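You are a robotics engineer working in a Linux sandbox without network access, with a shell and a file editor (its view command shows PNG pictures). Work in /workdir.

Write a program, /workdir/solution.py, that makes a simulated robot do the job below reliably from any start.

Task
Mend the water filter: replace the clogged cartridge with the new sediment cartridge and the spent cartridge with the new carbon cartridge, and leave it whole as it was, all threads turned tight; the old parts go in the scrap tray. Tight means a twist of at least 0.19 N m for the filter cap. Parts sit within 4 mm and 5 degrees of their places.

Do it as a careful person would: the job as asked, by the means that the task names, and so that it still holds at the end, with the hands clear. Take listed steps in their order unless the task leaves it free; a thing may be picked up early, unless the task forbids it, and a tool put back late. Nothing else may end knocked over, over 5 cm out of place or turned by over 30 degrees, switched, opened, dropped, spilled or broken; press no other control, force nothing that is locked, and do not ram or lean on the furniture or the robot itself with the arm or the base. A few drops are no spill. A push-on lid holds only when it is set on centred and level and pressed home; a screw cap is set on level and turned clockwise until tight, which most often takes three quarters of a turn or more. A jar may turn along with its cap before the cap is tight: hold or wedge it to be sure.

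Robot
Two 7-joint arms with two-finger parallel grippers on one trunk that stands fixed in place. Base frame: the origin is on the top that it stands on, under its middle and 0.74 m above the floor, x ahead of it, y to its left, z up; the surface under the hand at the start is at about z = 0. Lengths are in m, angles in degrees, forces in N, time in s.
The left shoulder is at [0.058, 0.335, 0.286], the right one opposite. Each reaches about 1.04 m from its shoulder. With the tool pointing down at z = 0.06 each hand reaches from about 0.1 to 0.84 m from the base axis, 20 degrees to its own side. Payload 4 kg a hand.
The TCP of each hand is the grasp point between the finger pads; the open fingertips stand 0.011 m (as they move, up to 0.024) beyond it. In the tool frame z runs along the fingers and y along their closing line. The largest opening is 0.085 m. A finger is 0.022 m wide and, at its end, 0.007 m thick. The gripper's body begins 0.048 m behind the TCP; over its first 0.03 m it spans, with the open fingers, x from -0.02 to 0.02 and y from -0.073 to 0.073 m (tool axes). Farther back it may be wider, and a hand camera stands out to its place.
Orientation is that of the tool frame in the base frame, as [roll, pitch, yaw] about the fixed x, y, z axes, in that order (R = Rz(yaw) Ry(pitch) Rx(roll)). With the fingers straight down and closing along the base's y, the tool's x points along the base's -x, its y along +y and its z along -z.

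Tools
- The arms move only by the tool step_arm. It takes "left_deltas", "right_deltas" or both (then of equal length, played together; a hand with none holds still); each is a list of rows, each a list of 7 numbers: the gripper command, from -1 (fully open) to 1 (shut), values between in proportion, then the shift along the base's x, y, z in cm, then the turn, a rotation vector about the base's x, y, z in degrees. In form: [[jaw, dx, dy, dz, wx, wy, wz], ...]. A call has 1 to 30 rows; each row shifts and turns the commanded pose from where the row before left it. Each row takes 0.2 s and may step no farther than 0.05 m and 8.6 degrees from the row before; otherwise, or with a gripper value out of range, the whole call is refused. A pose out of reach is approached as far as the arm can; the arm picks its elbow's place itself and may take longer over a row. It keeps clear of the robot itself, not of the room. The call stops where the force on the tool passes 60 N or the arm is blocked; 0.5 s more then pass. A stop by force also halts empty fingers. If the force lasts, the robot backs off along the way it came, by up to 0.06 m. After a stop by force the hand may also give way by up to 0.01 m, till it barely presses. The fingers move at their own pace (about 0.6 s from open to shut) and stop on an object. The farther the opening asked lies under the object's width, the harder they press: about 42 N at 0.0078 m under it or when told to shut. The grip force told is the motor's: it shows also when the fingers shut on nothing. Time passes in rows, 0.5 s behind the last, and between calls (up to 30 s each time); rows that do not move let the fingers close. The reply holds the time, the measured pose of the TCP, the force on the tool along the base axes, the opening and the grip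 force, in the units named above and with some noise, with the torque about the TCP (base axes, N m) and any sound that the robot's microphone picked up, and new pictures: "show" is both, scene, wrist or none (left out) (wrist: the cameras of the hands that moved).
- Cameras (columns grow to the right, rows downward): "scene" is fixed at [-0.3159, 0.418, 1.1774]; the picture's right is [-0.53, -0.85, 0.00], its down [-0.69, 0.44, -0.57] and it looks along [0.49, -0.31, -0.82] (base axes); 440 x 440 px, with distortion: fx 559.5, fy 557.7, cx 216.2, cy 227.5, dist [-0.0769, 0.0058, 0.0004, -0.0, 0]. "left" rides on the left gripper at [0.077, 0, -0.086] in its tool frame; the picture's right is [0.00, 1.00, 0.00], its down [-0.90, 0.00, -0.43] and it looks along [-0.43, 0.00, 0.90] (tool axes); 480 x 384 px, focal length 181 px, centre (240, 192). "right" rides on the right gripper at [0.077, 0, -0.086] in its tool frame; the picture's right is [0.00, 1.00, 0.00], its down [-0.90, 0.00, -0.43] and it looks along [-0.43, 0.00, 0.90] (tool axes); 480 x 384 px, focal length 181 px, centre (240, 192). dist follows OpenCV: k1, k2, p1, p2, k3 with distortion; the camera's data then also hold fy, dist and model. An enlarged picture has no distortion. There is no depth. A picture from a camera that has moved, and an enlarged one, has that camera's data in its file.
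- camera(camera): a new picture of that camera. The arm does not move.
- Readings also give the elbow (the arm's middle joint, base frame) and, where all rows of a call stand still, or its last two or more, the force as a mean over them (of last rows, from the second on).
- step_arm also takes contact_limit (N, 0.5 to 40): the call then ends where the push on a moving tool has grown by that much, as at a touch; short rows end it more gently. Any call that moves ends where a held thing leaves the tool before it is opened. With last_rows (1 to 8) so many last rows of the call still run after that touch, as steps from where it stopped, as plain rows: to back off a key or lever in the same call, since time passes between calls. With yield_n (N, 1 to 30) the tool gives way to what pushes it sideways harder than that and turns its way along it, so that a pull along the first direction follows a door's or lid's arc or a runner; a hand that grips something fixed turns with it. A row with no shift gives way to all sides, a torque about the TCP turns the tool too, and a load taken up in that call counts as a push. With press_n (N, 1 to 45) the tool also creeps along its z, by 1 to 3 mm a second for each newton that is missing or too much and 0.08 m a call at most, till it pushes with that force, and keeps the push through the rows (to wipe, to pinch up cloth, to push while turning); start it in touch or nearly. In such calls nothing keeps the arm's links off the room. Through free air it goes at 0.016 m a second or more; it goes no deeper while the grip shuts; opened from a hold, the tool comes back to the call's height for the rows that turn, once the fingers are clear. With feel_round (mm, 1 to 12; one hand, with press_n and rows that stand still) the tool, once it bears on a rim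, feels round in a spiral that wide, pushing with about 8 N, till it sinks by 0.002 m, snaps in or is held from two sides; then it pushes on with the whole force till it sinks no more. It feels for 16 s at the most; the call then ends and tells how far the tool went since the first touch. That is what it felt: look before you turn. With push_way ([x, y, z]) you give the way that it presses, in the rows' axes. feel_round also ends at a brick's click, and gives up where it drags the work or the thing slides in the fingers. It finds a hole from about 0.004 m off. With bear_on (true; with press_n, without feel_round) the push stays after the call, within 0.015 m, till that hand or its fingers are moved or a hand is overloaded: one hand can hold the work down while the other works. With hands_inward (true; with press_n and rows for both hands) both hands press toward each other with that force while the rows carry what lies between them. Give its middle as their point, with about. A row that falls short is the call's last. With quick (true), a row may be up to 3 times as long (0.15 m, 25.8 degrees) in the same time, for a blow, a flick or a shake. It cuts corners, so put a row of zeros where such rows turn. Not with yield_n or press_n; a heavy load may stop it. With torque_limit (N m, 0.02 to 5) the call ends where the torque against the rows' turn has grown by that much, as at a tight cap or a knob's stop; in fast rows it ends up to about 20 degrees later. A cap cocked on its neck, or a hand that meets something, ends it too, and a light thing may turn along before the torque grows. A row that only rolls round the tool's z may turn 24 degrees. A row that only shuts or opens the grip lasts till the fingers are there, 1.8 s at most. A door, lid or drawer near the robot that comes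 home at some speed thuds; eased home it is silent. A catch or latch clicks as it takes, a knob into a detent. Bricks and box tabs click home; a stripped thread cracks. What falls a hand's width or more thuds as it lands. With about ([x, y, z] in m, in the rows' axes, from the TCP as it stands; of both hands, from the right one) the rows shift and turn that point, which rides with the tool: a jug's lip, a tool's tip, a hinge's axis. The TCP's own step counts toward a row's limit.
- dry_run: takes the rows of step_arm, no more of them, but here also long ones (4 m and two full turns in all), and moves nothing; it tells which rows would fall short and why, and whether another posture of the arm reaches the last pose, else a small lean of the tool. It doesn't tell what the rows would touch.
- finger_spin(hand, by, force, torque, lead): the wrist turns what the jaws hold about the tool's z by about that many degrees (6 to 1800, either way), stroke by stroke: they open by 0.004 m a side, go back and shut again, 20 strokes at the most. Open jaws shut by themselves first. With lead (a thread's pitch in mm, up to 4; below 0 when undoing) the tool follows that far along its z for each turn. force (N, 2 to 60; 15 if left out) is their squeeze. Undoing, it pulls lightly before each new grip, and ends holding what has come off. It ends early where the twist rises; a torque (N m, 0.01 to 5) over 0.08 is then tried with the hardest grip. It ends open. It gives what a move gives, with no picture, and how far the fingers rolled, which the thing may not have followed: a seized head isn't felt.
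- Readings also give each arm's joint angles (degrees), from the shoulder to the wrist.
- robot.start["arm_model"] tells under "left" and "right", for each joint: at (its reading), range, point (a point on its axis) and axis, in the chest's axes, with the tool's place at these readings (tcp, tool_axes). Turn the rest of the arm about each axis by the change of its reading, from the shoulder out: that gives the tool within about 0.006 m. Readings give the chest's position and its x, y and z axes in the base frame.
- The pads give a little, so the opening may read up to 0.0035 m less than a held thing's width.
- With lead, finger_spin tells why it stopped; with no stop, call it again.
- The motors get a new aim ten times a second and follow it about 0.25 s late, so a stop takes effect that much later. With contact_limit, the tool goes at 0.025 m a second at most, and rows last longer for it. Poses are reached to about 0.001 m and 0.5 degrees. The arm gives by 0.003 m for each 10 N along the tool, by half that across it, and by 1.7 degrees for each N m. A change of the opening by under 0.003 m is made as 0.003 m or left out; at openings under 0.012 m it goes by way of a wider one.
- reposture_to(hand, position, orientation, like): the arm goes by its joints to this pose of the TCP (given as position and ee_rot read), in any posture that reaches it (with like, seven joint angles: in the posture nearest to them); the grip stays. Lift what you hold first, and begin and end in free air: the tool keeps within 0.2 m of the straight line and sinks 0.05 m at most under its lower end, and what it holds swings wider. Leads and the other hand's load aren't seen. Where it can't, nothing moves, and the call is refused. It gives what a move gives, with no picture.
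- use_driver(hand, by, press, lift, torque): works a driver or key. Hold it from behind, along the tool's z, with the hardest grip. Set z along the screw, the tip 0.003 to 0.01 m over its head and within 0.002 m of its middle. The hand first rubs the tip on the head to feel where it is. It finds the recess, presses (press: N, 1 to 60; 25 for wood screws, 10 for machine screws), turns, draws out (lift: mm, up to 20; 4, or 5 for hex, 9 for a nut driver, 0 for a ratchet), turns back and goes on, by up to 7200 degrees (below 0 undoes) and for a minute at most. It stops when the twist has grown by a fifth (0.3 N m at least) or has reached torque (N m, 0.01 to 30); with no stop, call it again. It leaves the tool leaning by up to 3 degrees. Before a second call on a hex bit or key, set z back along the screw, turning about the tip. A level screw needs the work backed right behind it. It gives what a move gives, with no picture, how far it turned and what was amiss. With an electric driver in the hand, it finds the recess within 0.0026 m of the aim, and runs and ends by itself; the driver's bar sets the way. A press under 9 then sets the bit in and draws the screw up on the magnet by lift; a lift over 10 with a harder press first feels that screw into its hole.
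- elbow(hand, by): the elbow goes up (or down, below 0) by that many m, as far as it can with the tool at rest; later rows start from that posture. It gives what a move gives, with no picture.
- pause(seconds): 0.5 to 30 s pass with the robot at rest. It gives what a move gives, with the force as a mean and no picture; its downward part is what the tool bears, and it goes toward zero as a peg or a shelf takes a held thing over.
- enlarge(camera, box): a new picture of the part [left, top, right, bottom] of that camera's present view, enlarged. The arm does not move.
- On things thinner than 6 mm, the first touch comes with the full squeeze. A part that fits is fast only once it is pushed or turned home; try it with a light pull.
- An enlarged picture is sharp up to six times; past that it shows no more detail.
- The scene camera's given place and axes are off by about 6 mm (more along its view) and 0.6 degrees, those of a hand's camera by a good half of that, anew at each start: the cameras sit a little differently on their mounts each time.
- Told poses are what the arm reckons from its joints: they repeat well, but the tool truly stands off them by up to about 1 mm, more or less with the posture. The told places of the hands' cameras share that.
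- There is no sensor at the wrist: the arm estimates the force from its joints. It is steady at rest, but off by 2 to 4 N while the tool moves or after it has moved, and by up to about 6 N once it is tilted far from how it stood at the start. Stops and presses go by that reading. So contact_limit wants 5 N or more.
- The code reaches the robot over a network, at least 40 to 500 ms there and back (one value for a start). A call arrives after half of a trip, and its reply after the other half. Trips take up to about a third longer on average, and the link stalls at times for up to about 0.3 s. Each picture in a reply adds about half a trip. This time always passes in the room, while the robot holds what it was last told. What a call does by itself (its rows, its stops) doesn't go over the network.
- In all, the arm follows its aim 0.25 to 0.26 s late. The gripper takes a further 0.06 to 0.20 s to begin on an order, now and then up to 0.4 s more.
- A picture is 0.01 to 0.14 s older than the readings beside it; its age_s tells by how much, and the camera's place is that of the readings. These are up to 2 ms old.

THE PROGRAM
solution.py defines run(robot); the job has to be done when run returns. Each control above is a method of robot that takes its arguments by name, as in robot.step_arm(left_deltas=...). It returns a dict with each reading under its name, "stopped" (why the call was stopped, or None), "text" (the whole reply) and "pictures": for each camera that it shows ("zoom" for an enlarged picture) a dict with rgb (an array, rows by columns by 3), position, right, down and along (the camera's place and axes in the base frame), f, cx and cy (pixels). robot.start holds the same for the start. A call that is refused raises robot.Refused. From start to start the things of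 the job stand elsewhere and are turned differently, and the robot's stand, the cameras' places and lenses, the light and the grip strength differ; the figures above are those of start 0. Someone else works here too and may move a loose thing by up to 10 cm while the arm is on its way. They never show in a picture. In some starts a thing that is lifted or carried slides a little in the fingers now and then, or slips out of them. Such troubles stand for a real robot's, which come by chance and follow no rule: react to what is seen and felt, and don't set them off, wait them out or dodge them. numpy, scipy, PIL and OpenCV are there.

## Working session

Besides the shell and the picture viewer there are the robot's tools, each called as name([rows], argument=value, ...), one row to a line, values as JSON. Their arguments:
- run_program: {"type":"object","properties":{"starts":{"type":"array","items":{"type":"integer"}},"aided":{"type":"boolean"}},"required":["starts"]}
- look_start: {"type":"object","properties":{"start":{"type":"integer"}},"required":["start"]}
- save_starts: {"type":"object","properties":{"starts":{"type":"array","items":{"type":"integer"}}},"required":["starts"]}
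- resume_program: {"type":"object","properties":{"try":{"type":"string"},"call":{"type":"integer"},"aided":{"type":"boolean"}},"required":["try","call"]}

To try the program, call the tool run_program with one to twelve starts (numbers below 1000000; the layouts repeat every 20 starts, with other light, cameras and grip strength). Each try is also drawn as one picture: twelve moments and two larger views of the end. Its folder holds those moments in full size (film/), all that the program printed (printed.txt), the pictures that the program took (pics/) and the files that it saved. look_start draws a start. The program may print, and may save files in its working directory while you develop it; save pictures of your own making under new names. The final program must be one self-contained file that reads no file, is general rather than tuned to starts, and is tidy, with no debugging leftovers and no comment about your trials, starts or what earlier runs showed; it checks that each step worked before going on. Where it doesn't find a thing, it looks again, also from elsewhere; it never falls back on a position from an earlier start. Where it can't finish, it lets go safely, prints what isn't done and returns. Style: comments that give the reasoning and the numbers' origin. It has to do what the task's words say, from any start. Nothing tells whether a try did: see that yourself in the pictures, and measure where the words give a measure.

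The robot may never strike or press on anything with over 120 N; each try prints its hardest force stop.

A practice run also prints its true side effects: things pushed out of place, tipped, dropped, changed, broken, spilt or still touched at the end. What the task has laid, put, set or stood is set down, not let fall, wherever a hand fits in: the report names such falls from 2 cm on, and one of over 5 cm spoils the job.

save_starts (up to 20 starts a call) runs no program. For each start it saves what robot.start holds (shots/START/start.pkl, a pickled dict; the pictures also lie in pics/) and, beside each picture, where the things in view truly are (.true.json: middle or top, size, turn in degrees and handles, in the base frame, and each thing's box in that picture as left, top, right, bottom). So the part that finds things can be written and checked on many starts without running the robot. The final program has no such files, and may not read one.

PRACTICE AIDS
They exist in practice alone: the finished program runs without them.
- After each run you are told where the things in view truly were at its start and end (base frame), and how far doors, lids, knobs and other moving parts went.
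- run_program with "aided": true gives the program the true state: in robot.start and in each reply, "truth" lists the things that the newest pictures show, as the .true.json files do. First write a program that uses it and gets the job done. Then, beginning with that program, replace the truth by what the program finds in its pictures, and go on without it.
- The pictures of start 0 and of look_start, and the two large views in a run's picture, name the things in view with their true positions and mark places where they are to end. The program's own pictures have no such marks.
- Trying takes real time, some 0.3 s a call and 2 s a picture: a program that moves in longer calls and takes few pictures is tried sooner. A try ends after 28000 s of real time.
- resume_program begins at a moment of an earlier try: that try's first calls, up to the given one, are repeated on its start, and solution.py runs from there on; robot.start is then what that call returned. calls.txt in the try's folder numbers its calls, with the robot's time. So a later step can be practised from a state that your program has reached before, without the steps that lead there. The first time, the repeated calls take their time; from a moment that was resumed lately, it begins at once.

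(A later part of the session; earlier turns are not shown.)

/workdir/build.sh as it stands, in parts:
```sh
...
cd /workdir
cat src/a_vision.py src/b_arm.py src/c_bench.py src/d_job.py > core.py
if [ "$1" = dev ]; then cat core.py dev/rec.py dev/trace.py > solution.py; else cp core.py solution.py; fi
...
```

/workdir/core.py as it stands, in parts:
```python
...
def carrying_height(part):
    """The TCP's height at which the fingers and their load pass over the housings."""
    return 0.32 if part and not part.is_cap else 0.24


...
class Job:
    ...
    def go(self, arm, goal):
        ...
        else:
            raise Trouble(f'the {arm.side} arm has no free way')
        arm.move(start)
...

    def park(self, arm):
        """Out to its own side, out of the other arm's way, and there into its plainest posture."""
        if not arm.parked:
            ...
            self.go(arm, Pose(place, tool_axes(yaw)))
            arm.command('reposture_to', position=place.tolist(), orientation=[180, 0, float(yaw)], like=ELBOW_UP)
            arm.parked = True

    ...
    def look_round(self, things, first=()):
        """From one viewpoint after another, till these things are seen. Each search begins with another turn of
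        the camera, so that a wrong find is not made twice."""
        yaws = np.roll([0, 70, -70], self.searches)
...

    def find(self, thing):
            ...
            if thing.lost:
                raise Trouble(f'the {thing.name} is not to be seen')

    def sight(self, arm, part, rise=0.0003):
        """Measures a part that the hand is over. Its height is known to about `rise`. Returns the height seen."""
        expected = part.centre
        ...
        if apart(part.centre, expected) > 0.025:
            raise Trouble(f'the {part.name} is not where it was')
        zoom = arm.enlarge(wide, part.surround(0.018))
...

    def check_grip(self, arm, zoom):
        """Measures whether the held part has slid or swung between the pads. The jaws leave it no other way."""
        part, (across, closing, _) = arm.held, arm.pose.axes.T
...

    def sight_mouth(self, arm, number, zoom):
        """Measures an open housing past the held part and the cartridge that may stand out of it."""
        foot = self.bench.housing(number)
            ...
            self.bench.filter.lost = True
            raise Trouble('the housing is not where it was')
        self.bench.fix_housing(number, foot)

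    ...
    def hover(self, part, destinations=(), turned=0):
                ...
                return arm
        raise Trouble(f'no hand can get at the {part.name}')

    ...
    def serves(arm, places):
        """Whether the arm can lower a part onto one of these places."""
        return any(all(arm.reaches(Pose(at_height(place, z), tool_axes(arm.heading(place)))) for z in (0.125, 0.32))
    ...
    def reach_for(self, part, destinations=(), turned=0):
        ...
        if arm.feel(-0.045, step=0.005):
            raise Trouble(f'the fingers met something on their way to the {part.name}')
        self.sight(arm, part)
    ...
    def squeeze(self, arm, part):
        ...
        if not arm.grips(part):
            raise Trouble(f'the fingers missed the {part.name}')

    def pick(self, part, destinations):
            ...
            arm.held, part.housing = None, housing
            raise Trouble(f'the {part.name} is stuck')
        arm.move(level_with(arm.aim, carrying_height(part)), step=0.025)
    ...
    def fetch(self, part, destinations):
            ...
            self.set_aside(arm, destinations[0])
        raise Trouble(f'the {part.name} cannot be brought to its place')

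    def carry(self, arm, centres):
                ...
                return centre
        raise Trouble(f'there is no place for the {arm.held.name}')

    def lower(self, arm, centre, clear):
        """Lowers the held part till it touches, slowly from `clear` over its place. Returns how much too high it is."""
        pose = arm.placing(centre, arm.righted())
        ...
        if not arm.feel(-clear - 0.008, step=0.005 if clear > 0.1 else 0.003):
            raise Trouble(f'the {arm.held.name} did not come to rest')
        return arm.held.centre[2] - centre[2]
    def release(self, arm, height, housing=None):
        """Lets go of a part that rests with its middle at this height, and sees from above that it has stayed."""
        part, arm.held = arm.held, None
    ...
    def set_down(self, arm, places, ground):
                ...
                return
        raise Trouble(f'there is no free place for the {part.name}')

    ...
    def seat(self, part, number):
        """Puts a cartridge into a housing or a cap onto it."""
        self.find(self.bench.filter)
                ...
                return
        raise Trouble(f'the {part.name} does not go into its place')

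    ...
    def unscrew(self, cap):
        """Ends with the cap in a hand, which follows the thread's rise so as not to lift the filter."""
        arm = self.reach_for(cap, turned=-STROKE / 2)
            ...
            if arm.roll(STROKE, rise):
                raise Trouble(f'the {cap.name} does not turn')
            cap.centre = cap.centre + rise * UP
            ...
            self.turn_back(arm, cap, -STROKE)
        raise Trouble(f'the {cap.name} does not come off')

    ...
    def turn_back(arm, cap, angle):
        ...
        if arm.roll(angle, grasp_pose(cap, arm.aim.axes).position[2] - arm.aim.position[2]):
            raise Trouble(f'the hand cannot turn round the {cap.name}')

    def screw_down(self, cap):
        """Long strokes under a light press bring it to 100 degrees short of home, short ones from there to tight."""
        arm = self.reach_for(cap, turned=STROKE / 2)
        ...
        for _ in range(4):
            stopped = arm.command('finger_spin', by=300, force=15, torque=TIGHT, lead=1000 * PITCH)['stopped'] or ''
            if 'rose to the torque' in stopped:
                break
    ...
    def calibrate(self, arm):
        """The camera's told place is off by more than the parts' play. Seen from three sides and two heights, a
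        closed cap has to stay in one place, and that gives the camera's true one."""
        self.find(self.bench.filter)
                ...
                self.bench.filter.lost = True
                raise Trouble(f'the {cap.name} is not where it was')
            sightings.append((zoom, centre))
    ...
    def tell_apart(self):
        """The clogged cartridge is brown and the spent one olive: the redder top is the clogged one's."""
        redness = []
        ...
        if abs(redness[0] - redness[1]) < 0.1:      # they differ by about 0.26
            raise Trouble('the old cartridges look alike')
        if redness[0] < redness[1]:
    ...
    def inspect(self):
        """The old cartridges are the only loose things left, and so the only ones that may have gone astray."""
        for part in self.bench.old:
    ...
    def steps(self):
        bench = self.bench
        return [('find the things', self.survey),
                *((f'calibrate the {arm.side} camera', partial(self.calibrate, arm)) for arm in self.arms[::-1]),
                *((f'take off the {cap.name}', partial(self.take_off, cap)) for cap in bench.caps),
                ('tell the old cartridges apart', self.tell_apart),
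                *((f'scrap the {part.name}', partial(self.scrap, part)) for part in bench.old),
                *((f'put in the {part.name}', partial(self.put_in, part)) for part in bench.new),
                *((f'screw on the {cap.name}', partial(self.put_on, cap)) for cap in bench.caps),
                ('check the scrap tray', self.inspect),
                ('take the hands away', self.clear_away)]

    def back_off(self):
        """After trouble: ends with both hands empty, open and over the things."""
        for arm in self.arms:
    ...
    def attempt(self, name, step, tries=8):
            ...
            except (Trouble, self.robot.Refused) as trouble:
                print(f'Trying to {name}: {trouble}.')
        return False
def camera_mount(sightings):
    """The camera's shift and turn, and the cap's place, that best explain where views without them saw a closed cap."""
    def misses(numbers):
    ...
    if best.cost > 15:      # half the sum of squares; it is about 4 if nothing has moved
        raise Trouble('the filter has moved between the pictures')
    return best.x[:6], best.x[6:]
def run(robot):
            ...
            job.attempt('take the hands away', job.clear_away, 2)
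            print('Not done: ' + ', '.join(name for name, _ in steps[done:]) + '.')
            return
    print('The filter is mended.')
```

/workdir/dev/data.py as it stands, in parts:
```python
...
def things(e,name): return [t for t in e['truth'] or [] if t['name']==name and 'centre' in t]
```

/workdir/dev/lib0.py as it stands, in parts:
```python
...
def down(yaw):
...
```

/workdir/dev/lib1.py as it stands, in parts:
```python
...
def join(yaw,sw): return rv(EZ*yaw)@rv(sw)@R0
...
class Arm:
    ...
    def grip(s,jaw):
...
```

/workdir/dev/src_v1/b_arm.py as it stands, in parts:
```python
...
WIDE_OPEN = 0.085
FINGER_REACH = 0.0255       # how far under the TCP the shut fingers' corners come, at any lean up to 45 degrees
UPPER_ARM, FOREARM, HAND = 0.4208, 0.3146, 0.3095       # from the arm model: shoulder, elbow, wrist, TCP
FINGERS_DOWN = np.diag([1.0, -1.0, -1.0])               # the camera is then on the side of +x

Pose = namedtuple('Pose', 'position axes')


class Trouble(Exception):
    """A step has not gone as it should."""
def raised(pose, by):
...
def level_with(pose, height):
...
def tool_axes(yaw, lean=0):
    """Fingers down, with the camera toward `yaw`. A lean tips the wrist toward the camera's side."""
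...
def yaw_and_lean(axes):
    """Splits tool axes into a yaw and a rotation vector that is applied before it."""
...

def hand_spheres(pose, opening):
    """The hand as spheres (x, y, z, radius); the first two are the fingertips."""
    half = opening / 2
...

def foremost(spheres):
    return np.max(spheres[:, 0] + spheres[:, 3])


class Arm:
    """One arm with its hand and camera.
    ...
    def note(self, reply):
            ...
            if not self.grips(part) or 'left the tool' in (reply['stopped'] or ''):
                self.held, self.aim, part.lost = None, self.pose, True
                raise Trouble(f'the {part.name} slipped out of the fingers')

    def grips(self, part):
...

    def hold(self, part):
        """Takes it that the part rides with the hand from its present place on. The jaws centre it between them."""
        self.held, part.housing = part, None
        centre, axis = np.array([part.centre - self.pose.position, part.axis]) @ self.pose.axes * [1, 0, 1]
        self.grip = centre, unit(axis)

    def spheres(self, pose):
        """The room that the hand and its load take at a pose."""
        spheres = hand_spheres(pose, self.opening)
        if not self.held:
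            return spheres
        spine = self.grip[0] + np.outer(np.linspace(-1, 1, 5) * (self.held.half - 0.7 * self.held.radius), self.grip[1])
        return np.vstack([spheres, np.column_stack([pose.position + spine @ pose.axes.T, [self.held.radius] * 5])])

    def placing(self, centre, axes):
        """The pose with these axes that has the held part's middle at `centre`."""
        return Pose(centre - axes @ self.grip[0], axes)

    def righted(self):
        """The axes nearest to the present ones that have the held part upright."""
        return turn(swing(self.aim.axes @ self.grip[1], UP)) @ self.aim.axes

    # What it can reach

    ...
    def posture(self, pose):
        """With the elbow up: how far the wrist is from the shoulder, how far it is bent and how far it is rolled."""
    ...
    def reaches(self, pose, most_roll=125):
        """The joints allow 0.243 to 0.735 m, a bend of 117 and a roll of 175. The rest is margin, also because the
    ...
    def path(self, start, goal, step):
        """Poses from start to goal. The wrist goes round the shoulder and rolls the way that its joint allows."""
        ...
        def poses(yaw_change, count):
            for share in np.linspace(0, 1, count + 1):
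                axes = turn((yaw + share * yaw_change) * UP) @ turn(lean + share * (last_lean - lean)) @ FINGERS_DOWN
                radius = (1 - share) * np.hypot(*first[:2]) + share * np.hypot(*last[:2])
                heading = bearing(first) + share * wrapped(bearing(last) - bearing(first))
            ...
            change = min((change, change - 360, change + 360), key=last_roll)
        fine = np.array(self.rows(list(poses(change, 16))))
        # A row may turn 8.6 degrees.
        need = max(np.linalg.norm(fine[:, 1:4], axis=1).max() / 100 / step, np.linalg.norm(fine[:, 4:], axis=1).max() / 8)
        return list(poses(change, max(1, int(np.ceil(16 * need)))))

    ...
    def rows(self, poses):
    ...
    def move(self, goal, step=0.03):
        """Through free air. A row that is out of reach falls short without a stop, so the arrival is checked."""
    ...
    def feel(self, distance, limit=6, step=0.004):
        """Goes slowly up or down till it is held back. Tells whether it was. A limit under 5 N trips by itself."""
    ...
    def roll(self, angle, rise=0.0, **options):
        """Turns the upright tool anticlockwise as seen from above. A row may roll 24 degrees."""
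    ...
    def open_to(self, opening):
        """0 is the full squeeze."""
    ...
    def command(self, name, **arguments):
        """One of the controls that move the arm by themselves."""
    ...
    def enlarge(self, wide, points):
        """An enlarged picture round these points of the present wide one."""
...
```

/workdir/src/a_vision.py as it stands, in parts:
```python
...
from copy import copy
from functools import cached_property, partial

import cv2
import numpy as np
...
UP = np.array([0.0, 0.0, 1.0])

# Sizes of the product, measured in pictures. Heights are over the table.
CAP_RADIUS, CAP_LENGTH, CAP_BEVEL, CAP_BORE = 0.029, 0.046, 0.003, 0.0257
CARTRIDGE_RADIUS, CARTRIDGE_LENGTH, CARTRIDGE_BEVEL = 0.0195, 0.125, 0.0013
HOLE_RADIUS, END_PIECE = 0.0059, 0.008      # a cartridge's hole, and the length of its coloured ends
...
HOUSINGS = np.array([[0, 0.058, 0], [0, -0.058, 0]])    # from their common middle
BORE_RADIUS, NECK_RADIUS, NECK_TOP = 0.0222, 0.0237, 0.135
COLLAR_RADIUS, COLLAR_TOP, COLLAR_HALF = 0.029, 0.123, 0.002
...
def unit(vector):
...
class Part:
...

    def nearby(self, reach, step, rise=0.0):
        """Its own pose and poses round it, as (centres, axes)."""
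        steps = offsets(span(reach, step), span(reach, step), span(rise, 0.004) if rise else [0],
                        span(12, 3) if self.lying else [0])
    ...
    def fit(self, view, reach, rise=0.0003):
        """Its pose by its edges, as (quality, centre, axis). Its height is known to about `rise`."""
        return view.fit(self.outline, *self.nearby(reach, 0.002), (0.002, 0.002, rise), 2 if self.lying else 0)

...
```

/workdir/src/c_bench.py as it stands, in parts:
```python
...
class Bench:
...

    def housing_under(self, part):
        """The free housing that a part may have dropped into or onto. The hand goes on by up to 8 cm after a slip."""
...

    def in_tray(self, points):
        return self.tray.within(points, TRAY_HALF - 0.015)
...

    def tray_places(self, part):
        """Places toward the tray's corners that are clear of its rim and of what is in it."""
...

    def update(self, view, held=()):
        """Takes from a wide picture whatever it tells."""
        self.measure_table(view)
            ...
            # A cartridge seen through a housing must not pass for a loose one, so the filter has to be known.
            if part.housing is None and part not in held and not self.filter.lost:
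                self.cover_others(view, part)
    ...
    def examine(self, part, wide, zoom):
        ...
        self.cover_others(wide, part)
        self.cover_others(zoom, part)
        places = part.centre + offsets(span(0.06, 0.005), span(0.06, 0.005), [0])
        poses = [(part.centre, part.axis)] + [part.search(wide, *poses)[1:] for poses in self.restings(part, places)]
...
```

```bash
cd /workdir && python - <<'EOF'
p='src/b_arm.py'; s=open(p).read()
s=s.replace("# how far under the TCP the shut fingers' corners come, at any lean up to 45 degrees","# how far under the TCP the shut fingers' corners come at any lean")
s=s.replace("""FINGERS_DOWN = np.diag([1.0, -1.0, -1.0])               # the camera is then on the side of +x
""","""FINGERS_DOWN = np.diag([1.0, -1.0, -1.0])               # the camera is then on the side of +x
# Leaning by 40, the hand has its camera 17 mm over the table. From there to -50 it tips a part by a quarter turn.
LEANS = (0, 15, -15, 30, -30, 40, -50)
""")
s=s.replace('''def hand_spheres(pose, opening):
    """The hand as spheres (x, y, z, radius); the first two are the fingertips."""''','''def resting(axis):
    """The most upright way to put down a part whose top points this way in the tool's frame: its tilt, and the
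    hand's lean for that."""
    slant = np.degrees(np.arctan2(axis[0], -axis[2]))
    ways = [(tilt, wrapped(tilt - slant)) for tilt in (0, 90, -90, 180)]
    return min(ways, key=lambda way: max(min(LEANS) - way[1], way[1] - max(LEANS), 5))      # 5 for a swing in the grip


def hand_spheres(pose, opening):
    """The hand as spheres (x, y, z, radius)."""''')
s=s.replace('''def foremost(spheres):
    return np.max(spheres[:, 0] + spheres[:, 3])


''','')
s=s.replace("""                self.held, self.aim, part.lost = None, self.pose, True
""","""                self.held, self.aim, part.lost, part.measured = None, self.pose, True, False
""")
old=s[s.index("    def hold(self, part):"):s.index("    # What it can reach")]
new='''    def hold(self, part):
        """Takes it that the part rides with the hand from its present place on. The jaws centre it between them."""
        self.held, part.housing = part, None
        self.grip = (part.centre - self.pose.position) @ self.pose.axes * [1, 0, 1], part.axis_in(self.pose.axes)

    def spheres(self, pose, opening):
        """The room that the hand and its load take at a pose. The load needs 1 cm less round it than the hand."""
        spheres = hand_spheres(pose, opening)
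        if not self.held:
            return spheres
        (centre, axis), radius = self.grip, self.held.radius
        spine = centre + np.outer(np.linspace(-1, 1, 7) * (self.held.half - 0.5 * radius), axis)
        return np.vstack([spheres, np.column_stack([pose.position + spine @ pose.axes.T, [radius - 0.01] * 7])])

    def placing(self, centre, yaw):
        """The pose at this yaw in which the held part can rest with its middle at `centre`."""
        axes = tool_axes(yaw, resting(self.grip[1])[1])
        return Pose(centre - axes @ self.grip[0], axes)

'''
s=s.replace(old,new)
s=s.replace("""                axes = turn((yaw + share * yaw_change) * UP) @ turn(lean + share * (last_lean - lean)) @ FINGERS_DOWN
""","""                # The wrist cannot lean far to every side, so it is upright in the middle of a long turn.
                before, after = np.maximum(1 - (3 if abs(yaw_change) > 45 else 1) * np.array([share, 1 - share]), 0)
                axes = turn((yaw + share * yaw_change) * UP) @ turn(before * lean + after * last_lean) @ FINGERS_DOWN
""")
s=s.replace("""        fine = np.array(self.rows(list(poses(change, 16))))
        # A row may turn 8.6 degrees.
        need = max(np.linalg.norm(fine[:, 1:4], axis=1).max() / 100 / step, np.linalg.norm(fine[:, 4:], axis=1).max() / 8)
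        return list(poses(change, max(1, int(np.ceil(16 * need)))))""","""        fine = np.array(self.rows(list(poses(change, 18))))
        shift, angle = (np.linalg.norm(values, axis=1).max() for values in (fine[:, 1:4] / 100, fine[:, 4:]))
        return list(poses(change, max(1, int(np.ceil(18 * max(shift / step, angle / 8))))))     # a row may turn 8.6""")
open(p,'w').write(s)

p='src/a_vision.py'; s=open(p).read()
s=s.replace("from functools import cached_property, partial\n","from functools import cached_property, partial\nfrom itertools import product\n")
s=s.replace('''    def nearby(self, reach, step, rise=0.0):''','''    def axis_in(self, axes):
        """Its axis in the frame of a hand that holds it. A cartridge's ends are alike; the nearer is its top."""
        axis = unit(self.axis @ axes * [1, 0, 1])
        return axis if self.is_cap or axis[2] < 0 else -axis

    def nearby(self, reach, step, rise=0.0):''')
s=s.replace("span(rise, 0.004) if rise else [0]","span(rise, 0.004) if rise > 0.002 else [0]")
s=s.replace("return view.fit(self.outline, *self.nearby(reach, 0.002), (0.002, 0.002, rise), 2 if self.lying else 0)","return view.fit(self.outline, *self.nearby(reach, 0.002, rise), (0.002, 0.002, rise), 2 if self.lying else 0)")
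open(p,'w').write(s)

p='src/c_bench.py'; s=open(p).read()
old=s[s.index("    def housing_under(self, part):"):s.index("    def in_tray(self")]
new='''    def housings_under(self, part):
        """The free housings that a part may have dropped into or onto. The hand goes on by up to 8 cm after a slip."""
        taken = [other.housing for other in self.parts if other.is_cap == part.is_cap]
        return [number for number in (0, 1) if number not in taken and apart(part.centre, self.housing(number)) < 0.08]

'''
s=s.replace(old,new)
old=s[s.index("    def tray_places(self, part):"):s.index("    def update(self, view")]
new='''    def tray_places(self):
        """Toward the tray's corners, which leaves room for a second cartridge, and then nearer to its middle."""
        corners = [grid([out, -out], [-out, out], [TRAY_FLOOR]) for out in (0.045, 0.06)]
        return self.tray.placed(np.vstack([*corners, offsets(span(0.045, 0.045), span(0.045, 0.045), [TRAY_FLOOR])]))

    def room_at_sides(self, spheres):
        """How near the spheres come to the mast, or to the wall that may stand at the table's far edge."""
        return min(gaps(spheres, MAST).min(), self.table[1, 0] - np.max(spheres[:, 0] + spheres[:, 3]))

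'''
s=s.replace(old,new)
s=s.replace('''    def update(self, view, held=()):
        """Takes from a wide picture whatever it tells."""''','''    def update(self, view, skipped=()):
        """Takes from a wide picture whatever it tells, but nothing about the skipped parts."""''').replace("part not in held and","part not in skipped and")
s=s.replace("""        self.cover_others(zoom, part)
""","")
open(p,'w').write(s)
EOF
cat > src/d_job.py <<'EOF'
# --------------------------------------------------------------------------------------------------------------- job

STROKE = 282            # twelve rows of 23.5 degrees, within the wrist's range
TIGHT = 0.4             # N m: twice the twist asked for, as the wrist's estimate of it is rough
LOOKOUT = 0.38          # a height over everything; a picture from there takes in 0.45 by 1.1 m
ELBOW_UP = [-52, 12, 0, 78, 0, 90, 0]       # the joints of either arm where it is parked
VIEWPOINTS = [(0.28, 0.15), (0.28, -0.15), (0.35, 0.42), (0.35, -0.42), (0.5, 0.2), (0.5, -0.2), (0.18, 0.0),
              (0.2, 0.56), (0.2, -0.56)]
TURNS = [0] + [side * angle for angle in range(20, 121, 20) for side in (1, -1)]    # of the wrist, the least first

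Way = namedtuple('Way', 'arm pose opening')


def carrying_height(part):
    """The TCP's height at which the fingers and their load pass over the housings."""
    return 0.32 if part and not part.is_cap else 0.24


def just_clear(part):
    """An opening that leaves 7 mm on each side of the part."""
    return 2 * part.radius + 0.014


def grasp_pose(part, axes):
    """A standing cap is taken just over its middle, a cartridge by the end that stands out of a housing. What lies is
    taken square on, high enough for the fingers to clear the table, and by a leaning hand at the same places."""
    if not part.lying:
        return Pose(part.centre + (0.006 if part.is_cap else part.half - 0.002) * UP, axes)
    across = np.cross(UP, part.axis)
    axes = turn(swing(axes[:, 1], np.sign(across @ axes[:, 1]) * across)) @ axes
    toward_wrist = -(part.axis @ axes[:, 2]) * part.axis    # about 0.7 long at the full lean
    point = part.centre + (0.009 if part.is_cap else 0.068) * toward_wrist
    return Pose(point + max(0, FINGER_REACH + 0.002 - part.radius) * UP, axes)


def serves(arm, places):
    """Whether the arm can lower a part onto one of these places."""
    return any(all(arm.reaches(Pose(at_height(place, z), tool_axes(arm.heading(place)))) for z in (0.125, 0.32))
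               for place in places)


class Job:
    def __init__(self, robot):
        self.robot = robot
        self.bench = Bench()
        self.arms = [Arm(robot, 'left'), Arm(robot, 'right')]
        self.homes = [0, 1]     # the housings of the clogged and of the spent cartridge
        self.searches = 0
        self.chosen, self.troubled = [], []     # the ways that were chosen, and those that ended in trouble

    # Getting about

    def cross(self, arm, goal):
        """Straight up, across at the lowest height that clears everything by 2 cm, and straight down. It may pass
        the mast and the wall about as closely as it does at its ends. Tells whether there was such a way."""
        columns = self.bench.columns(arm.held)
        for height in np.arange(carrying_height(arm.held), 0.5, 0.03):
            start, end = (level_with(pose, max(pose.position[2], height)) for pose in (arm.aim, goal))
            swept = [arm.spheres(pose, arm.opening) for pose in arm.path(start, end, 0.03)]
            sides = [self.bench.room_at_sides(spheres) for spheres in swept]
            if (arm.reaches(end, most_roll=160) and min(sides) > min(0.025, sides[0], sides[-1]) - 0.005
                    and gaps(np.vstack(swept), np.vstack([columns, ROBOT[:1]])).min() > 0.02):
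                arm.move(start)
                arm.move(end, step=0.03 if arm.held else 0.045)
                arm.move(goal)
                return True
        return False

    def go(self, arm, goal):
        """Directly, or else by way of the open middle of the arm's own side."""
        middle = np.array([0.35, 0.25 * arm.sign, LOOKOUT])
        if not (self.cross(arm, goal)
                or self.cross(arm, Pose(middle, tool_axes(arm.heading(middle)))) and self.cross(arm, goal)):
            raise Trouble(f'the {arm.side} arm has no free way')

    def park(self, arm):
        """Out to its own side, out of the other arm's way, and there into its plainest posture."""
        if not arm.parked:
            place = np.array([0.3, 0.65 * arm.sign, LOOKOUT])
            yaw = arm.heading(place)
            self.go(arm, Pose(place, tool_axes(yaw)))
            arm.command('reposture_to', position=place.tolist(), orientation=[180, 0, float(yaw)], like=ELBOW_UP)
            arm.parked = True

    def travel(self, arm, goal):
        for other in self.arms:
            if other is not arm or arm.wound_up:
                self.park(other)
        self.go(arm, goal)
        if arm.wound_up:
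            self.park(arm)
            self.go(arm, goal)

    def choose(self, ways, part=None):
        """The first of these ways that leaves the hand 2 cm of room, or else the one with the most, or None. The arm
        has to reach it from above. A way that has ended in trouble before is the last resort."""
        columns = np.vstack([self.bench.columns(part), ROBOT])
        best, most = None, -0.002       # the spheres and columns are a little larger than the things
        for way in ways:
            arm, pose, opening = way
            if not (arm.reaches(pose) and arm.reaches(level_with(pose, max(pose.position[2], carrying_height(part))))):
                continue
            hand = arm.spheres(pose, opening)
            # The housing that the hand works at is no obstacle.
            worked_at = (apart(columns, pose.position) < 0.02) & (columns[:, 2] >= CARTRIDGE_RADIUS)
            worked_at &= apart(self.bench.filter.placed(HOUSINGS), pose.position).min() < 0.02 if part else False
            room = min(gaps(hand, columns[~worked_at]).min(), self.bench.room_at_sides(hand))
            if any(arm is old.arm and apart(pose.position, old.pose.position) < 0.01
                   and np.allclose(pose.axes, old.pose.axes, atol=0.1) for old in self.troubled):
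                room = min(room, 0)
            if room > most:
                best, most = way, room
            if room > 0.02:
                break
        self.chosen = [best] if best else []
        return best

    def effort(self, arm, place):
        """In degrees of the wrist's turn: one for each centimetre of reach, and 20 for changing arms."""
        return 100 * apart(place, arm.shoulder) + 20 * arm.parked

    # Looking

    def look(self, arm, skipped=None):
        view = arm.view()
        self.bench.update(view, [skipped, *(other.held for other in self.arms)])
        return view

    def look_round(self, things, near=None):
        """From one viewpoint after another, till these things are seen. Each search begins with another turn of
        the camera, so that a wrong find is not made twice."""
        places = VIEWPOINTS if near is None else sorted([near[:2], *VIEWPOINTS], key=partial(apart, near))
        self.searches += 1
        for yaw, place in product(np.roll([70, -70, 0], self.searches), places):
            if not any(thing.lost for thing in things):
                return
            arms = sorted(self.arms, key=lambda arm: self.effort(arm, place))
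            way = self.choose(Way(arm, Pose(at_height(place, LOOKOUT), tool_axes(yaw)), WIDE_OPEN) for arm in arms)
            if way:
                self.travel(way.arm, way.pose)
                self.look(way.arm)

    def locate(self, thing, last):
        if thing.lost:
            self.look_round([thing], last)
        if thing.lost:
            raise Trouble(f'the {thing.name} is not to be seen')

    def find(self, part):
        """Makes sure that it is known where the part is and how it rests."""
        bench = self.bench
        self.locate(bench.filter, bench.filter.pose)
        last = part.centre
        for number in bench.housings_under(part) if part.lost and last is not None else []:
            part.centre = at_height(bench.housing(number), CAP_SET_ON if part.is_cap else SEATED)
            part.axis, part.housing, part.lost = UP, number, False
            with suppress(Trouble):
                self.hover(part)
                return
            part.centre, part.housing, part.lost = last, None, True
        self.locate(part, last)
        if not part.measured:
            self.examine(part)

    def examine(self, part):
        """Takes a close look at a part whose colours alone have been seen, or that has just been let go."""
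        arms = sorted(self.arms, key=lambda arm: self.effort(arm, part.centre))
        place = at_height(part.centre, carrying_height(None))
        way = self.choose((Way(arm, Pose(place, tool_axes(arm.heading(place) + by, lean)), WIDE_OPEN)
                           for lean, arm, by in product(LEANS, arms, TURNS)), part)
        if not way:
            part.lost = True
            raise Trouble(f'no hand can get at the {part.name}')
        self.travel(way.arm, way.pose)
        if part.housing is not None:
            self.sight(way.arm, part)
            return
        wide = self.look(way.arm)
        zoom = way.arm.enlarge(wide, ring(part.centre, UP, part.half + part.radius + 0.03, 12)[0])
        self.bench.examine(part, wide, zoom)
        if part.lost:
            raise Trouble(f'the {part.name} is not where it seemed to be')

    def sight(self, arm, part, rise=0.0003):
        """Measures a part that the hand is over. Its height is known to about `rise`. Returns the height seen."""
        expected, housed = part.centre, part.housing is not None
        wide = self.look(arm, part)
        if apart(part.centre, expected) > 0.025:
            raise Trouble('the filter is not where it was')
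        quality, centre, axis = part.fit(arm.enlarge(wide, part.surround(0.018)), 0.014, rise)
        if quality < GOOD_FIT:
            if housed and part.measured:
                self.bench.filter.lost = True
            else:
                part.housing, part.lost, part.measured = None, True, False
            raise Trouble(f'the {part.name} is not where it was')
        # A cartridge has play in its housing, a cap has next to none.
        if housed and (part.is_cap or apart(centre, self.bench.housing(part.housing)) > 0.004):
            self.bench.fix_housing(part.housing, centre)
        part.settle(centre, axis)
        return centre[2]

    def check_grip(self, arm, zoom):
        """Measures whether the held part has slid or swung between the pads. The jaws leave it no other way."""
        part, tool, closing = arm.held, arm.pose.position, arm.pose.axes[:, 1]
        fits = []
        for swings, tilt in (([0], 0), (span(9, 1.5), 2)):
            steps = offsets(np.arange(-16, 7) * 0.0015, span(0.003, 0.0015), swings)
            swung = turn(steps[:, 2:] * closing)
            centres = tool + swung @ (part.centre - tool) + steps[:, :1] * UP + steps[:, 1:2] * np.cross(UP, closing)
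            fits.append(zoom.fit(part.outline, centres, swung @ part.axis, (0.002,) * 3, tilt))
        # A swing has to explain the picture clearly better, and under 2.5 mm is within what the picture can tell.
        has_swung = fits[1][0] > fits[0][0] + 0.1
        quality, centre, axis = fits[1] if has_swung else fits[0]
        if quality > GOOD_FIT and (has_swung or np.linalg.norm(centre - part.centre) > 0.0025):
            part.centre, part.axis = centre, axis
            arm.hold(part)

    def sight_mouth(self, arm, number, zoom):
        """Measures an open housing past the held part and the cartridge that may stand out of it."""
        foot = self.bench.housing(number)
        inside = [[*foot[:2], CARTRIDGE_RADIUS, NECK_TOP, SEATED_TOP]] if arm.held.is_cap else []
        zoom.cover(np.vstack([arm.held.columns(), *inside]), 0.0015)
        feet = foot + offsets(span(0.01, 0.001), span(0.01, 0.001), [0])
        quality, foot, _ = zoom.fit(mouth_outline, feet, UP, (0.002, 0.002, 0.0002))
        if quality < 0.45:      # clear plastic has faint edges
            self.bench.filter.lost = True
            raise Trouble('the housing is not where it was')
        self.bench.fix_housing(number, foot)

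    # Taking

    def tilt_left(self, part, axes):
        """How far from upright the part has to be put down from this grasp. An old cartridge may stay lying."""
        return 0 if part.colours in [old.colours for old in self.bench.old] else abs(resting(part.axis_in(axes))[0])

    def grasps(self, part, destinations=()):
        """The ways to take a part, the best first. A lean is worse than any turn of the wrist; worse still is an arm
        that has to hand the part on, and worst a grasp that cannot set it upright."""
        ways = []
        for arm in self.arms:
            heading = arm.heading(part.centre)
            effort = sum(self.effort(arm, place) for place in [part.centre, *destinations[:1]])
            effort += 450 * (not serves(arm, destinations))
            turns = wrapped(bearing(part.axis) - heading + np.array([0, 180])) if part.lying else TURNS
            for by, lean in product(turns, LEANS):
                pose = grasp_pose(part, tool_axes(heading + by, lean))
                cost = effort + abs(by) + 10 * abs(lean) + 12 * self.tilt_left(part, pose.axes)
                ways += [(cost, Way(arm, pose, WIDE_OPEN)), (cost + 140, Way(arm, pose, just_clear(part)))]
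        return [way for _, way in sorted(ways, key=lambda pair: pair[0])]

    def hover(self, part, ways=None):
        """Brings a hand over the part, turned as it will take it, and measures the part. Returns the way chosen."""
        way = self.choose(ways or self.grasps(part), part)
        if not way:
            raise Trouble(f'no hand can get at the {part.name}')
        # At 0.19 the fingers are over anything that stands on the table.
        self.travel(way.arm, level_with(way.pose, max(way.pose.position[2] + 0.06, 0.19)))
        self.sight(way.arm, part)
        return way

    def reach_for(self, part, ways):
        """Brings open fingers round the part. Returns the arm."""
        arm, grasp, opening = self.hover(part, ways)
        grasp = grasp_pose(part, grasp.axes)
        arm.asked_opening = opening
        arm.move(level_with(grasp, arm.aim.position[2]))
        # It feels its way for as long as a finger may land on the part.
        careful = 0.045 if part.upright else 0.07
        arm.move(raised(grasp, careful))
        if arm.feel(-careful, step=0.005):
            part.measured = part.housing is not None
            raise Trouble(f'the fingers met something on their way to the {part.name}')
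        # It may have been moved meanwhile. Between wide open fingers it shows well enough to measure it again.
        if part.upright and opening == WIDE_OPEN:
            self.sight(arm, part)
            grasp = grasp_pose(part, grasp.axes)
            if apart(grasp.position, arm.aim.position) > 0.008:
                raise Trouble(f'the {part.name} is not where it was')
            arm.move(grasp)
        return arm

    @staticmethod
    def squeeze(arm, part):
        arm.open_to(0)
        if not arm.grips(part):
            part.measured = False
            raise Trouble(f'the fingers missed the {part.name}')

    def pick(self, part, destinations):
        self.find(part)
        arm = self.reach_for(part, self.grasps(part, destinations))
        self.squeeze(arm, part)
        housing = part.housing
        arm.hold(part)
        # The filter weighs about 15 N, so less than that tells whether a cartridge comes out by itself.
        if housing is not None and arm.feel(0.006, limit=12, step=0.003):
            arm.held, part.housing, part.centre = None, housing, at_height(part.centre, SEATED)
            raise Trouble(f'the {part.name} is stuck')
        arm.move(level_with(arm.aim, carrying_height(part)), step=0.025)
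        return arm

    def fetch(self, part, destinations):
        """Ends with the part in a hand that can put it at one of the destinations. Where a grasp is no good for that,
        the part is put on the table, as upright as can be, and taken again."""
        for _ in range(5):
            arm = self.pick(part, destinations)
            tilt, lean = resting(arm.grip[1])
            if serves(arm, destinations) and (part in self.bench.old or tilt == 0 and abs(lean) < 35):
                return arm
            self.set_aside(arm, destinations[0])
        raise Trouble(f'the {part.name} cannot be brought to its place')

    # Putting

    def can_be_righted(self, arm, pose):
        """Whether the held part, if it is put down at this pose, can be set more upright from there."""
        later = copy(arm.held)
        later.centre, later.axis = pose.position + pose.axes @ arm.grip[0], pose.axes @ arm.grip[1]
        tilt = self.tilt_left(arm.held, arm.pose.axes)
        return not tilt or self.choose((way for way in self.grasps(later)
                                        if self.tilt_left(later, way.pose.axes) < tilt), arm.held)

    def carry(self, arm, centres):
        """Brings the held part over the first of these places for its middle that the hand can get at, and 35 mm
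        back from there, so that it does not hide the place from the camera. Returns the place."""
        poses = (arm.placing(centre, arm.heading(centre) + by) for centre, by in product(centres, TURNS))
        way = self.choose((Way(arm, pose, just_clear(arm.held)) for pose in poses
                           if arm.reaches(pose) and self.can_be_righted(arm, pose)), arm.held)
        if not way:
            raise Trouble(f'there is no place for the {arm.held.name}')
        position, axes = way.pose
        back = -0.035 * np.cross(UP, axes[:, 1])
        hover = Pose(at_height(position + back, carrying_height(arm.held)), axes)
        self.travel(arm, hover if arm.reaches(hover) else level_with(way.pose, hover.position[2]))
        return position + axes @ arm.grip[0]

    @staticmethod
    def lower(arm, centre, clear):
        """Lowers the held part till it touches, slowly from `clear` over its place. Returns how much too high it is."""
        pose = arm.placing(centre, yaw_and_lean(arm.aim.axes)[0])
        arm.move(level_with(pose, arm.aim.position[2]))
        arm.move(raised(pose, clear))
        if not arm.feel(-clear - 0.008, step=0.005 if clear > 0.1 else 0.003):
            raise Trouble(f'the {arm.held.name} did not come to rest')
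        return arm.held.centre[2] - centre[2]

    @staticmethod
    def withdraw(arm):
        """Opens the fingers no more than they need, till they are over the things."""
        arm.open_to(max(arm.asked_opening, arm.opening + 0.015 * (arm.asked_opening == 0)))
        arm.move(level_with(arm.aim, max(arm.aim.position[2], carrying_height(None))))
        arm.open_to(WIDE_OPEN)

    def release(self, arm, height, housing=None):
        """Lets go of a part that rests with its middle at this height, and sees from above that it has stayed."""
        part, arm.held = arm.held, None
        part.centre = place = at_height(part.centre, height)
        part.settle(place, part.axis)
        part.housing, part.measured = housing, False
        self.withdraw(arm)
        self.find(part)
        if np.linalg.norm(part.centre - place) > 0.02:
            raise Trouble(f'the {part.name} did not stay where it was put')

    def set_down(self, arm, places, ground):
        """Puts the held part on the first of places() that is still free when it is seen from above."""
        part = arm.held
        for _ in range(4):
            up = (part.radius if abs(resting(arm.grip[1])[0]) == 90 else part.half) * UP
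            centre = self.carry(arm, places() + up)
            wide = self.look(arm)
            wide.cover(part.columns(), 0.004)
            share, seen = wide.share((ground,), disc(centre - up, part.radius + 0.012))
            if (share > 0.8 or seen < 0.2) and np.any(apart(places(), centre) < 0.012):
                self.check_grip(arm, arm.enlarge(wide, part.surround(0.015)))
                # It may yet slide in the fingers, by 25 mm at the most. What holds it up sooner is not the ground.
                if self.lower(arm, centre, 0.03) < 0.027:
                    self.release(arm, centre[2])
                    return
            self.troubled += self.chosen
        raise Trouble(f'there is no free place for the {part.name}')

    def set_aside(self, arm, near=None):
        near = arm.aim.position if near is None else near
        self.set_down(arm, lambda: self.bench.free_places(arm.held, near), 'wood')

    def seat(self, part, number):
        """Puts a cartridge into a housing or a cap onto it."""
        arm = self.fetch(part, [self.bench.housing(number)])
        # How high its middle is to be, what it passes first, and how much higher it may stop: a cartridge that
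        # has slid down in the fingers meets its seat early, but a cap 3 mm too high is on the neck's rim.
        height, first, slack = (CAP_SET_ON, SEATED_TOP, 0.003) if part.is_cap else (SEATED, NECK_TOP, 0.015)
        for _ in range(4):
            centre = self.carry(arm, [at_height(self.bench.housing(number), height)])
            wide = self.look(arm)
            if apart(self.bench.housing(number), centre) > 0.01:
                continue
            mouth = ring(at_height(centre, COLLAR_TOP), UP, COLLAR_RADIUS + 0.015, 12)[0]
            zoom = arm.enlarge(wide, np.vstack([part.surround(0.01), mouth]))
            self.check_grip(arm, zoom)
            self.sight_mouth(arm, number, zoom)
            centre = at_height(self.bench.housing(number), height)
            if self.lower(arm, centre, first + part.half - height + 0.02) < slack:
                self.release(arm, height, number)
                return
            self.troubled += self.chosen
        raise Trouble(f'the {part.name} does not go into its place')

    # Threads

    def reach_to_turn(self, cap, angle):
        """Brings open fingers round a cap, with the wrist ready to turn by this angle. Returns the arm."""
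        arms = sorted(self.arms, key=lambda arm: self.effort(arm, cap.centre))
        arm = next((arm for arm in arms if arm.reaches(grasp_pose(cap, tool_axes(arm.heading(cap.centre))))), arms[0])
        pose = grasp_pose(cap, tool_axes(arm.heading(cap.centre) - angle / 2))
        return self.reach_for(cap, [Way(arm, pose, WIDE_OPEN)])

    @staticmethod
    def turn_back(arm, cap, angle):
        arm.open_to(just_clear(cap))
        if arm.roll(angle, grasp_pose(cap, arm.aim.axes).position[2] - arm.aim.position[2]):
            raise Trouble(f'the hand cannot turn round the {cap.name}')

    def unscrew(self, cap):
        """Ends with the cap in a hand, which follows the thread's rise so as not to lift the filter."""
        arm = self.reach_to_turn(cap, STROKE)
        housing, rise = cap.housing, PITCH * STROKE / 360
        for _ in range(8):
            self.squeeze(arm, cap)
            if arm.roll(STROKE, rise):
                raise Trouble(f'the {cap.name} does not turn')
            cap.centre = cap.centre + rise * UP
            if cap.centre[2] > CAP_SET_ON:
                arm.hold(cap)
                if not arm.feel(0.004, limit=7, step=0.002):    # a light pull, half the filter's weight
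                    arm.move(raised(arm.aim, 0.045), step=0.01)
                    return arm
                arm.held, cap.housing, cap.centre = None, housing, at_height(cap.centre, CAP_SET_ON)
            self.turn_back(arm, cap, -STROKE)
        raise Trouble(f'the {cap.name} does not come off')

    def screw_down(self, cap):
        """Long strokes under a light press bring it to 100 degrees short of home, short ones from there to tight."""
        arm = self.reach_to_turn(cap, -STROKE)
        left = (cap.centre[2] - CAP_HOME) / PITCH * 360 - 100
        while left > 0:
            angle = min(left, STROKE)
            self.squeeze(arm, cap)
            # The wrist's estimate wanders by 0.25 N m in a fast turn, so the limit is well over that.
            stopped = arm.roll(-angle, press_n=5, torque_limit=0.7)
            cap.centre, left = cap.centre - PITCH * angle / 360 * UP, 0 if stopped else left - angle
            if left:
                self.turn_back(arm, cap, angle)
        spins = (arm.command('finger_spin', by=300, force=15, torque=TIGHT, lead=1000 * PITCH) for _ in range(4))
        tight = any('rose to the torque' in (reply['stopped'] or '') for reply in spins)
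        arm.open_to(WIDE_OPEN)
        arm.move(raised(arm.aim, 0.06))
        # A cap that is cocked on its thread gets tight too, but up to 9 mm too high.
        cap.centre = at_height(cap.centre, CAP_HOME + 0.004)
        height = self.sight(arm, cap, rise=0.004)
        cap.centre = at_height(cap.centre, np.clip(height, CAP_HOME, CAP_SET_ON))
        if not tight or height > CAP_HOME + 0.004:
            self.take_off(cap)
            raise Trouble(f'the {cap.name} did not get both tight and home')

    # The steps. Each goes on from whatever state it finds.

    def survey(self):
        bench = self.bench
        for arm in self.arms:
            bench.update(View(self.robot.start['pictures'][arm.side], arm.mount, arm.opening))
        self.look_round(bench.fixtures + bench.new)
        for thing in [bench.filter, bench.tray] + bench.new:
            self.locate(thing, None)

    def calibrate(self, arm):
        """The camera's told place is off by more than the parts' play. Seen from three sides and two heights, a
        closed cap has to stay in one place, and that gives the camera's true one."""
        bench = self.bench
        self.locate(bench.filter, bench.filter.pose)
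        cap = min(bench.caps, key=lambda cap: (not serves(arm, [cap.centre]), apart(cap.centre, arm.shoulder)))
        arm.mount, sightings = np.zeros(6), []
        for turned, height in ((100, 0.33), (-20, 0.21), (-140, 0.21)):
            self.travel(arm, Pose(at_height(cap.centre, height), tool_axes(arm.heading(cap.centre) + turned)))
            wide = self.look(arm)
            wide.cover(ROBOT, 0)
            bench.fix_housing(cap.housing, cap.search(wide, *cap.nearby(0.03, 0.004))[1])
            zoom = arm.enlarge(wide, cap.surround(0.015))
            quality, centre, _ = zoom.fit(cap.outline, *cap.nearby(0.008, 0.001, 0.012), (0.004, 0.004, 0.006))
            if quality < GOOD_FIT:
                bench.filter.lost = True
                raise Trouble(f'the {cap.name} is not where it was')
            sightings.append((zoom, centre))
        arm.mount, place = camera_mount(sightings)
        bench.fix_housing(cap.housing, place)

    def take_off(self, cap):
        self.find(cap)
        if cap.housing is not None:
            self.set_aside(self.unscrew(cap))

    def tell_apart(self):
        """The clogged cartridge is brown and the spent one olive: the redder top is the clogged one's."""
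        redness = []
        for part in self.bench.old:
            self.find(part)
            view = self.hover(part, self.grasps(part, self.bench.tray_places())).arm.view()
            top = ring(at_height(part.centre, SEATED_TOP), UP, (HOLE_RADIUS + CARTRIDGE_RADIUS) / 2, 24)[0]
            redness.append(np.median(view.sample(view.tints, view.project(top))[0][:, 0]))
        if abs(redness[0] - redness[1]) < 0.1:      # they differ by about 0.26
            raise Trouble('the old cartridges look alike')
        if redness[0] < redness[1]:
            clogged, spent = self.bench.old
            clogged.housing, spent.housing, clogged.centre, spent.centre = 1, 0, spent.centre, clogged.centre
            self.homes.reverse()

    def scrap(self, part):
        bench = self.bench
        self.locate(bench.tray, bench.tray.pose)
        self.find(part)
        if part.housing is not None or not bench.in_tray(part.centre):
            self.set_down(self.fetch(part, bench.tray_places()), bench.tray_places, 'red')

    def put_in(self, part):
        number = self.homes[self.bench.new.index(part)]
        self.find(part)
        if part.housing != number:
            self.seat(part, number)

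    def put_on(self, cap):
        self.find(cap)
        if cap.centre[2] > CAP_SET_ON - 0.001:      # it has dropped onto a housing, maybe askew
            self.take_off(cap)
        if cap.housing is None:
            self.seat(cap, self.bench.caps.index(cap))
        self.screw_down(cap)

    def inspect(self):
        """The old cartridges are the only loose things left, and so the only ones that may have gone astray."""
        for part in self.bench.old:
            part.measured = False
            self.scrap(part)

    def clear_away(self):
        for arm in self.arms:
            self.park(arm)

    def steps(self):
        bench = self.bench
        return [('find the things', self.survey),
                *((f'calibrate the {arm.side} camera', partial(self.calibrate, arm)) for arm in self.arms[::-1]),
                *((f'take off the {cap.name}', partial(self.take_off, cap)) for cap in bench.caps),
                ('tell the old cartridges apart', self.tell_apart),
                *((f'scrap the {part.name}', partial(self.scrap, part)) for part in bench.old),
                *((f'put in the {part.name}', partial(self.put_in, part)) for part in bench.new),
                *((f'screw on the {cap.name}', partial(self.put_on, cap)) for cap in bench.caps),
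                ('check the scrap tray', self.inspect),
                ('take the hands away', self.clear_away)]

    def back_off(self):
        """After trouble: ends with both hands empty, open and over the things."""
        for arm in self.arms:
            if arm.held:
                self.set_aside(arm)
            elif not arm.parked:
                self.withdraw(arm)

    def let_go(self):
        """Where there is no better place for a held part, it is put on whatever is under it."""
        for arm in self.arms:
            if arm.held:
                arm.feel(FINGER_REACH - arm.aim.position[2], step=0.005)
                arm.held = None
        self.back_off()

    def attempt(self, name, step, tries=10):
        for count in range(tries):
            try:
                if count:
                    self.back_off()
                step()
                return True
            except (Trouble, self.robot.Refused) as trouble:
                print(f'Trying to {name}: {trouble}.')
                self.troubled += self.chosen
        return False


def camera_mount(sightings):
    """The camera's shift and turn, and the cap's place, that best explain where views without them saw a closed cap."""
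    def misses(numbers):
        # The mount is off by about 4 mm and 0.4 degrees. A fit is good to 0.4 mm across its view and 1.5 mm along it.
        result = [numbers[:6] / np.repeat([0.004, 0.4], 3)]
        for view, centre in sightings:
            seen = (centre - view.eye) @ view.axes
            told = (at_height(numbers[6:], CAP_HOME) - view.eye) @ view.axes
            miss = (told - numbers[:3]) @ turn(numbers[3:6]) - seen
            along = dot(miss, unit(seen))
            result += [(miss - along * unit(seen)) / 0.0004, along / 0.0015]
        return np.concatenate(result)

    best = least_squares(misses, np.append(np.zeros(6), sightings[-1][1][:2]), x_scale='jac')
    if best.cost > 15:      # half the sum of squares; it is about 4 if nothing has moved
        raise Trouble('the filter has moved between the pictures')
    return best.x[:6], best.x[6:]


def run(robot):
    job = Job(robot)
    steps = job.steps()
    for done, (name, step) in enumerate(steps):
        if not job.attempt(name, step):
            if not job.attempt('put down what is held', job.back_off, 2):
                with suppress(Trouble, robot.Refused):
                    job.let_go()
            job.attempt('take the hands away', job.clear_away, 2)
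            print('Not done: ' + ', '.join(name for name, _ in steps[done:]) + '.')
            return
    print('The filter is mended.')
EOF
./build.sh dev
```

```text
1536 core.py
```

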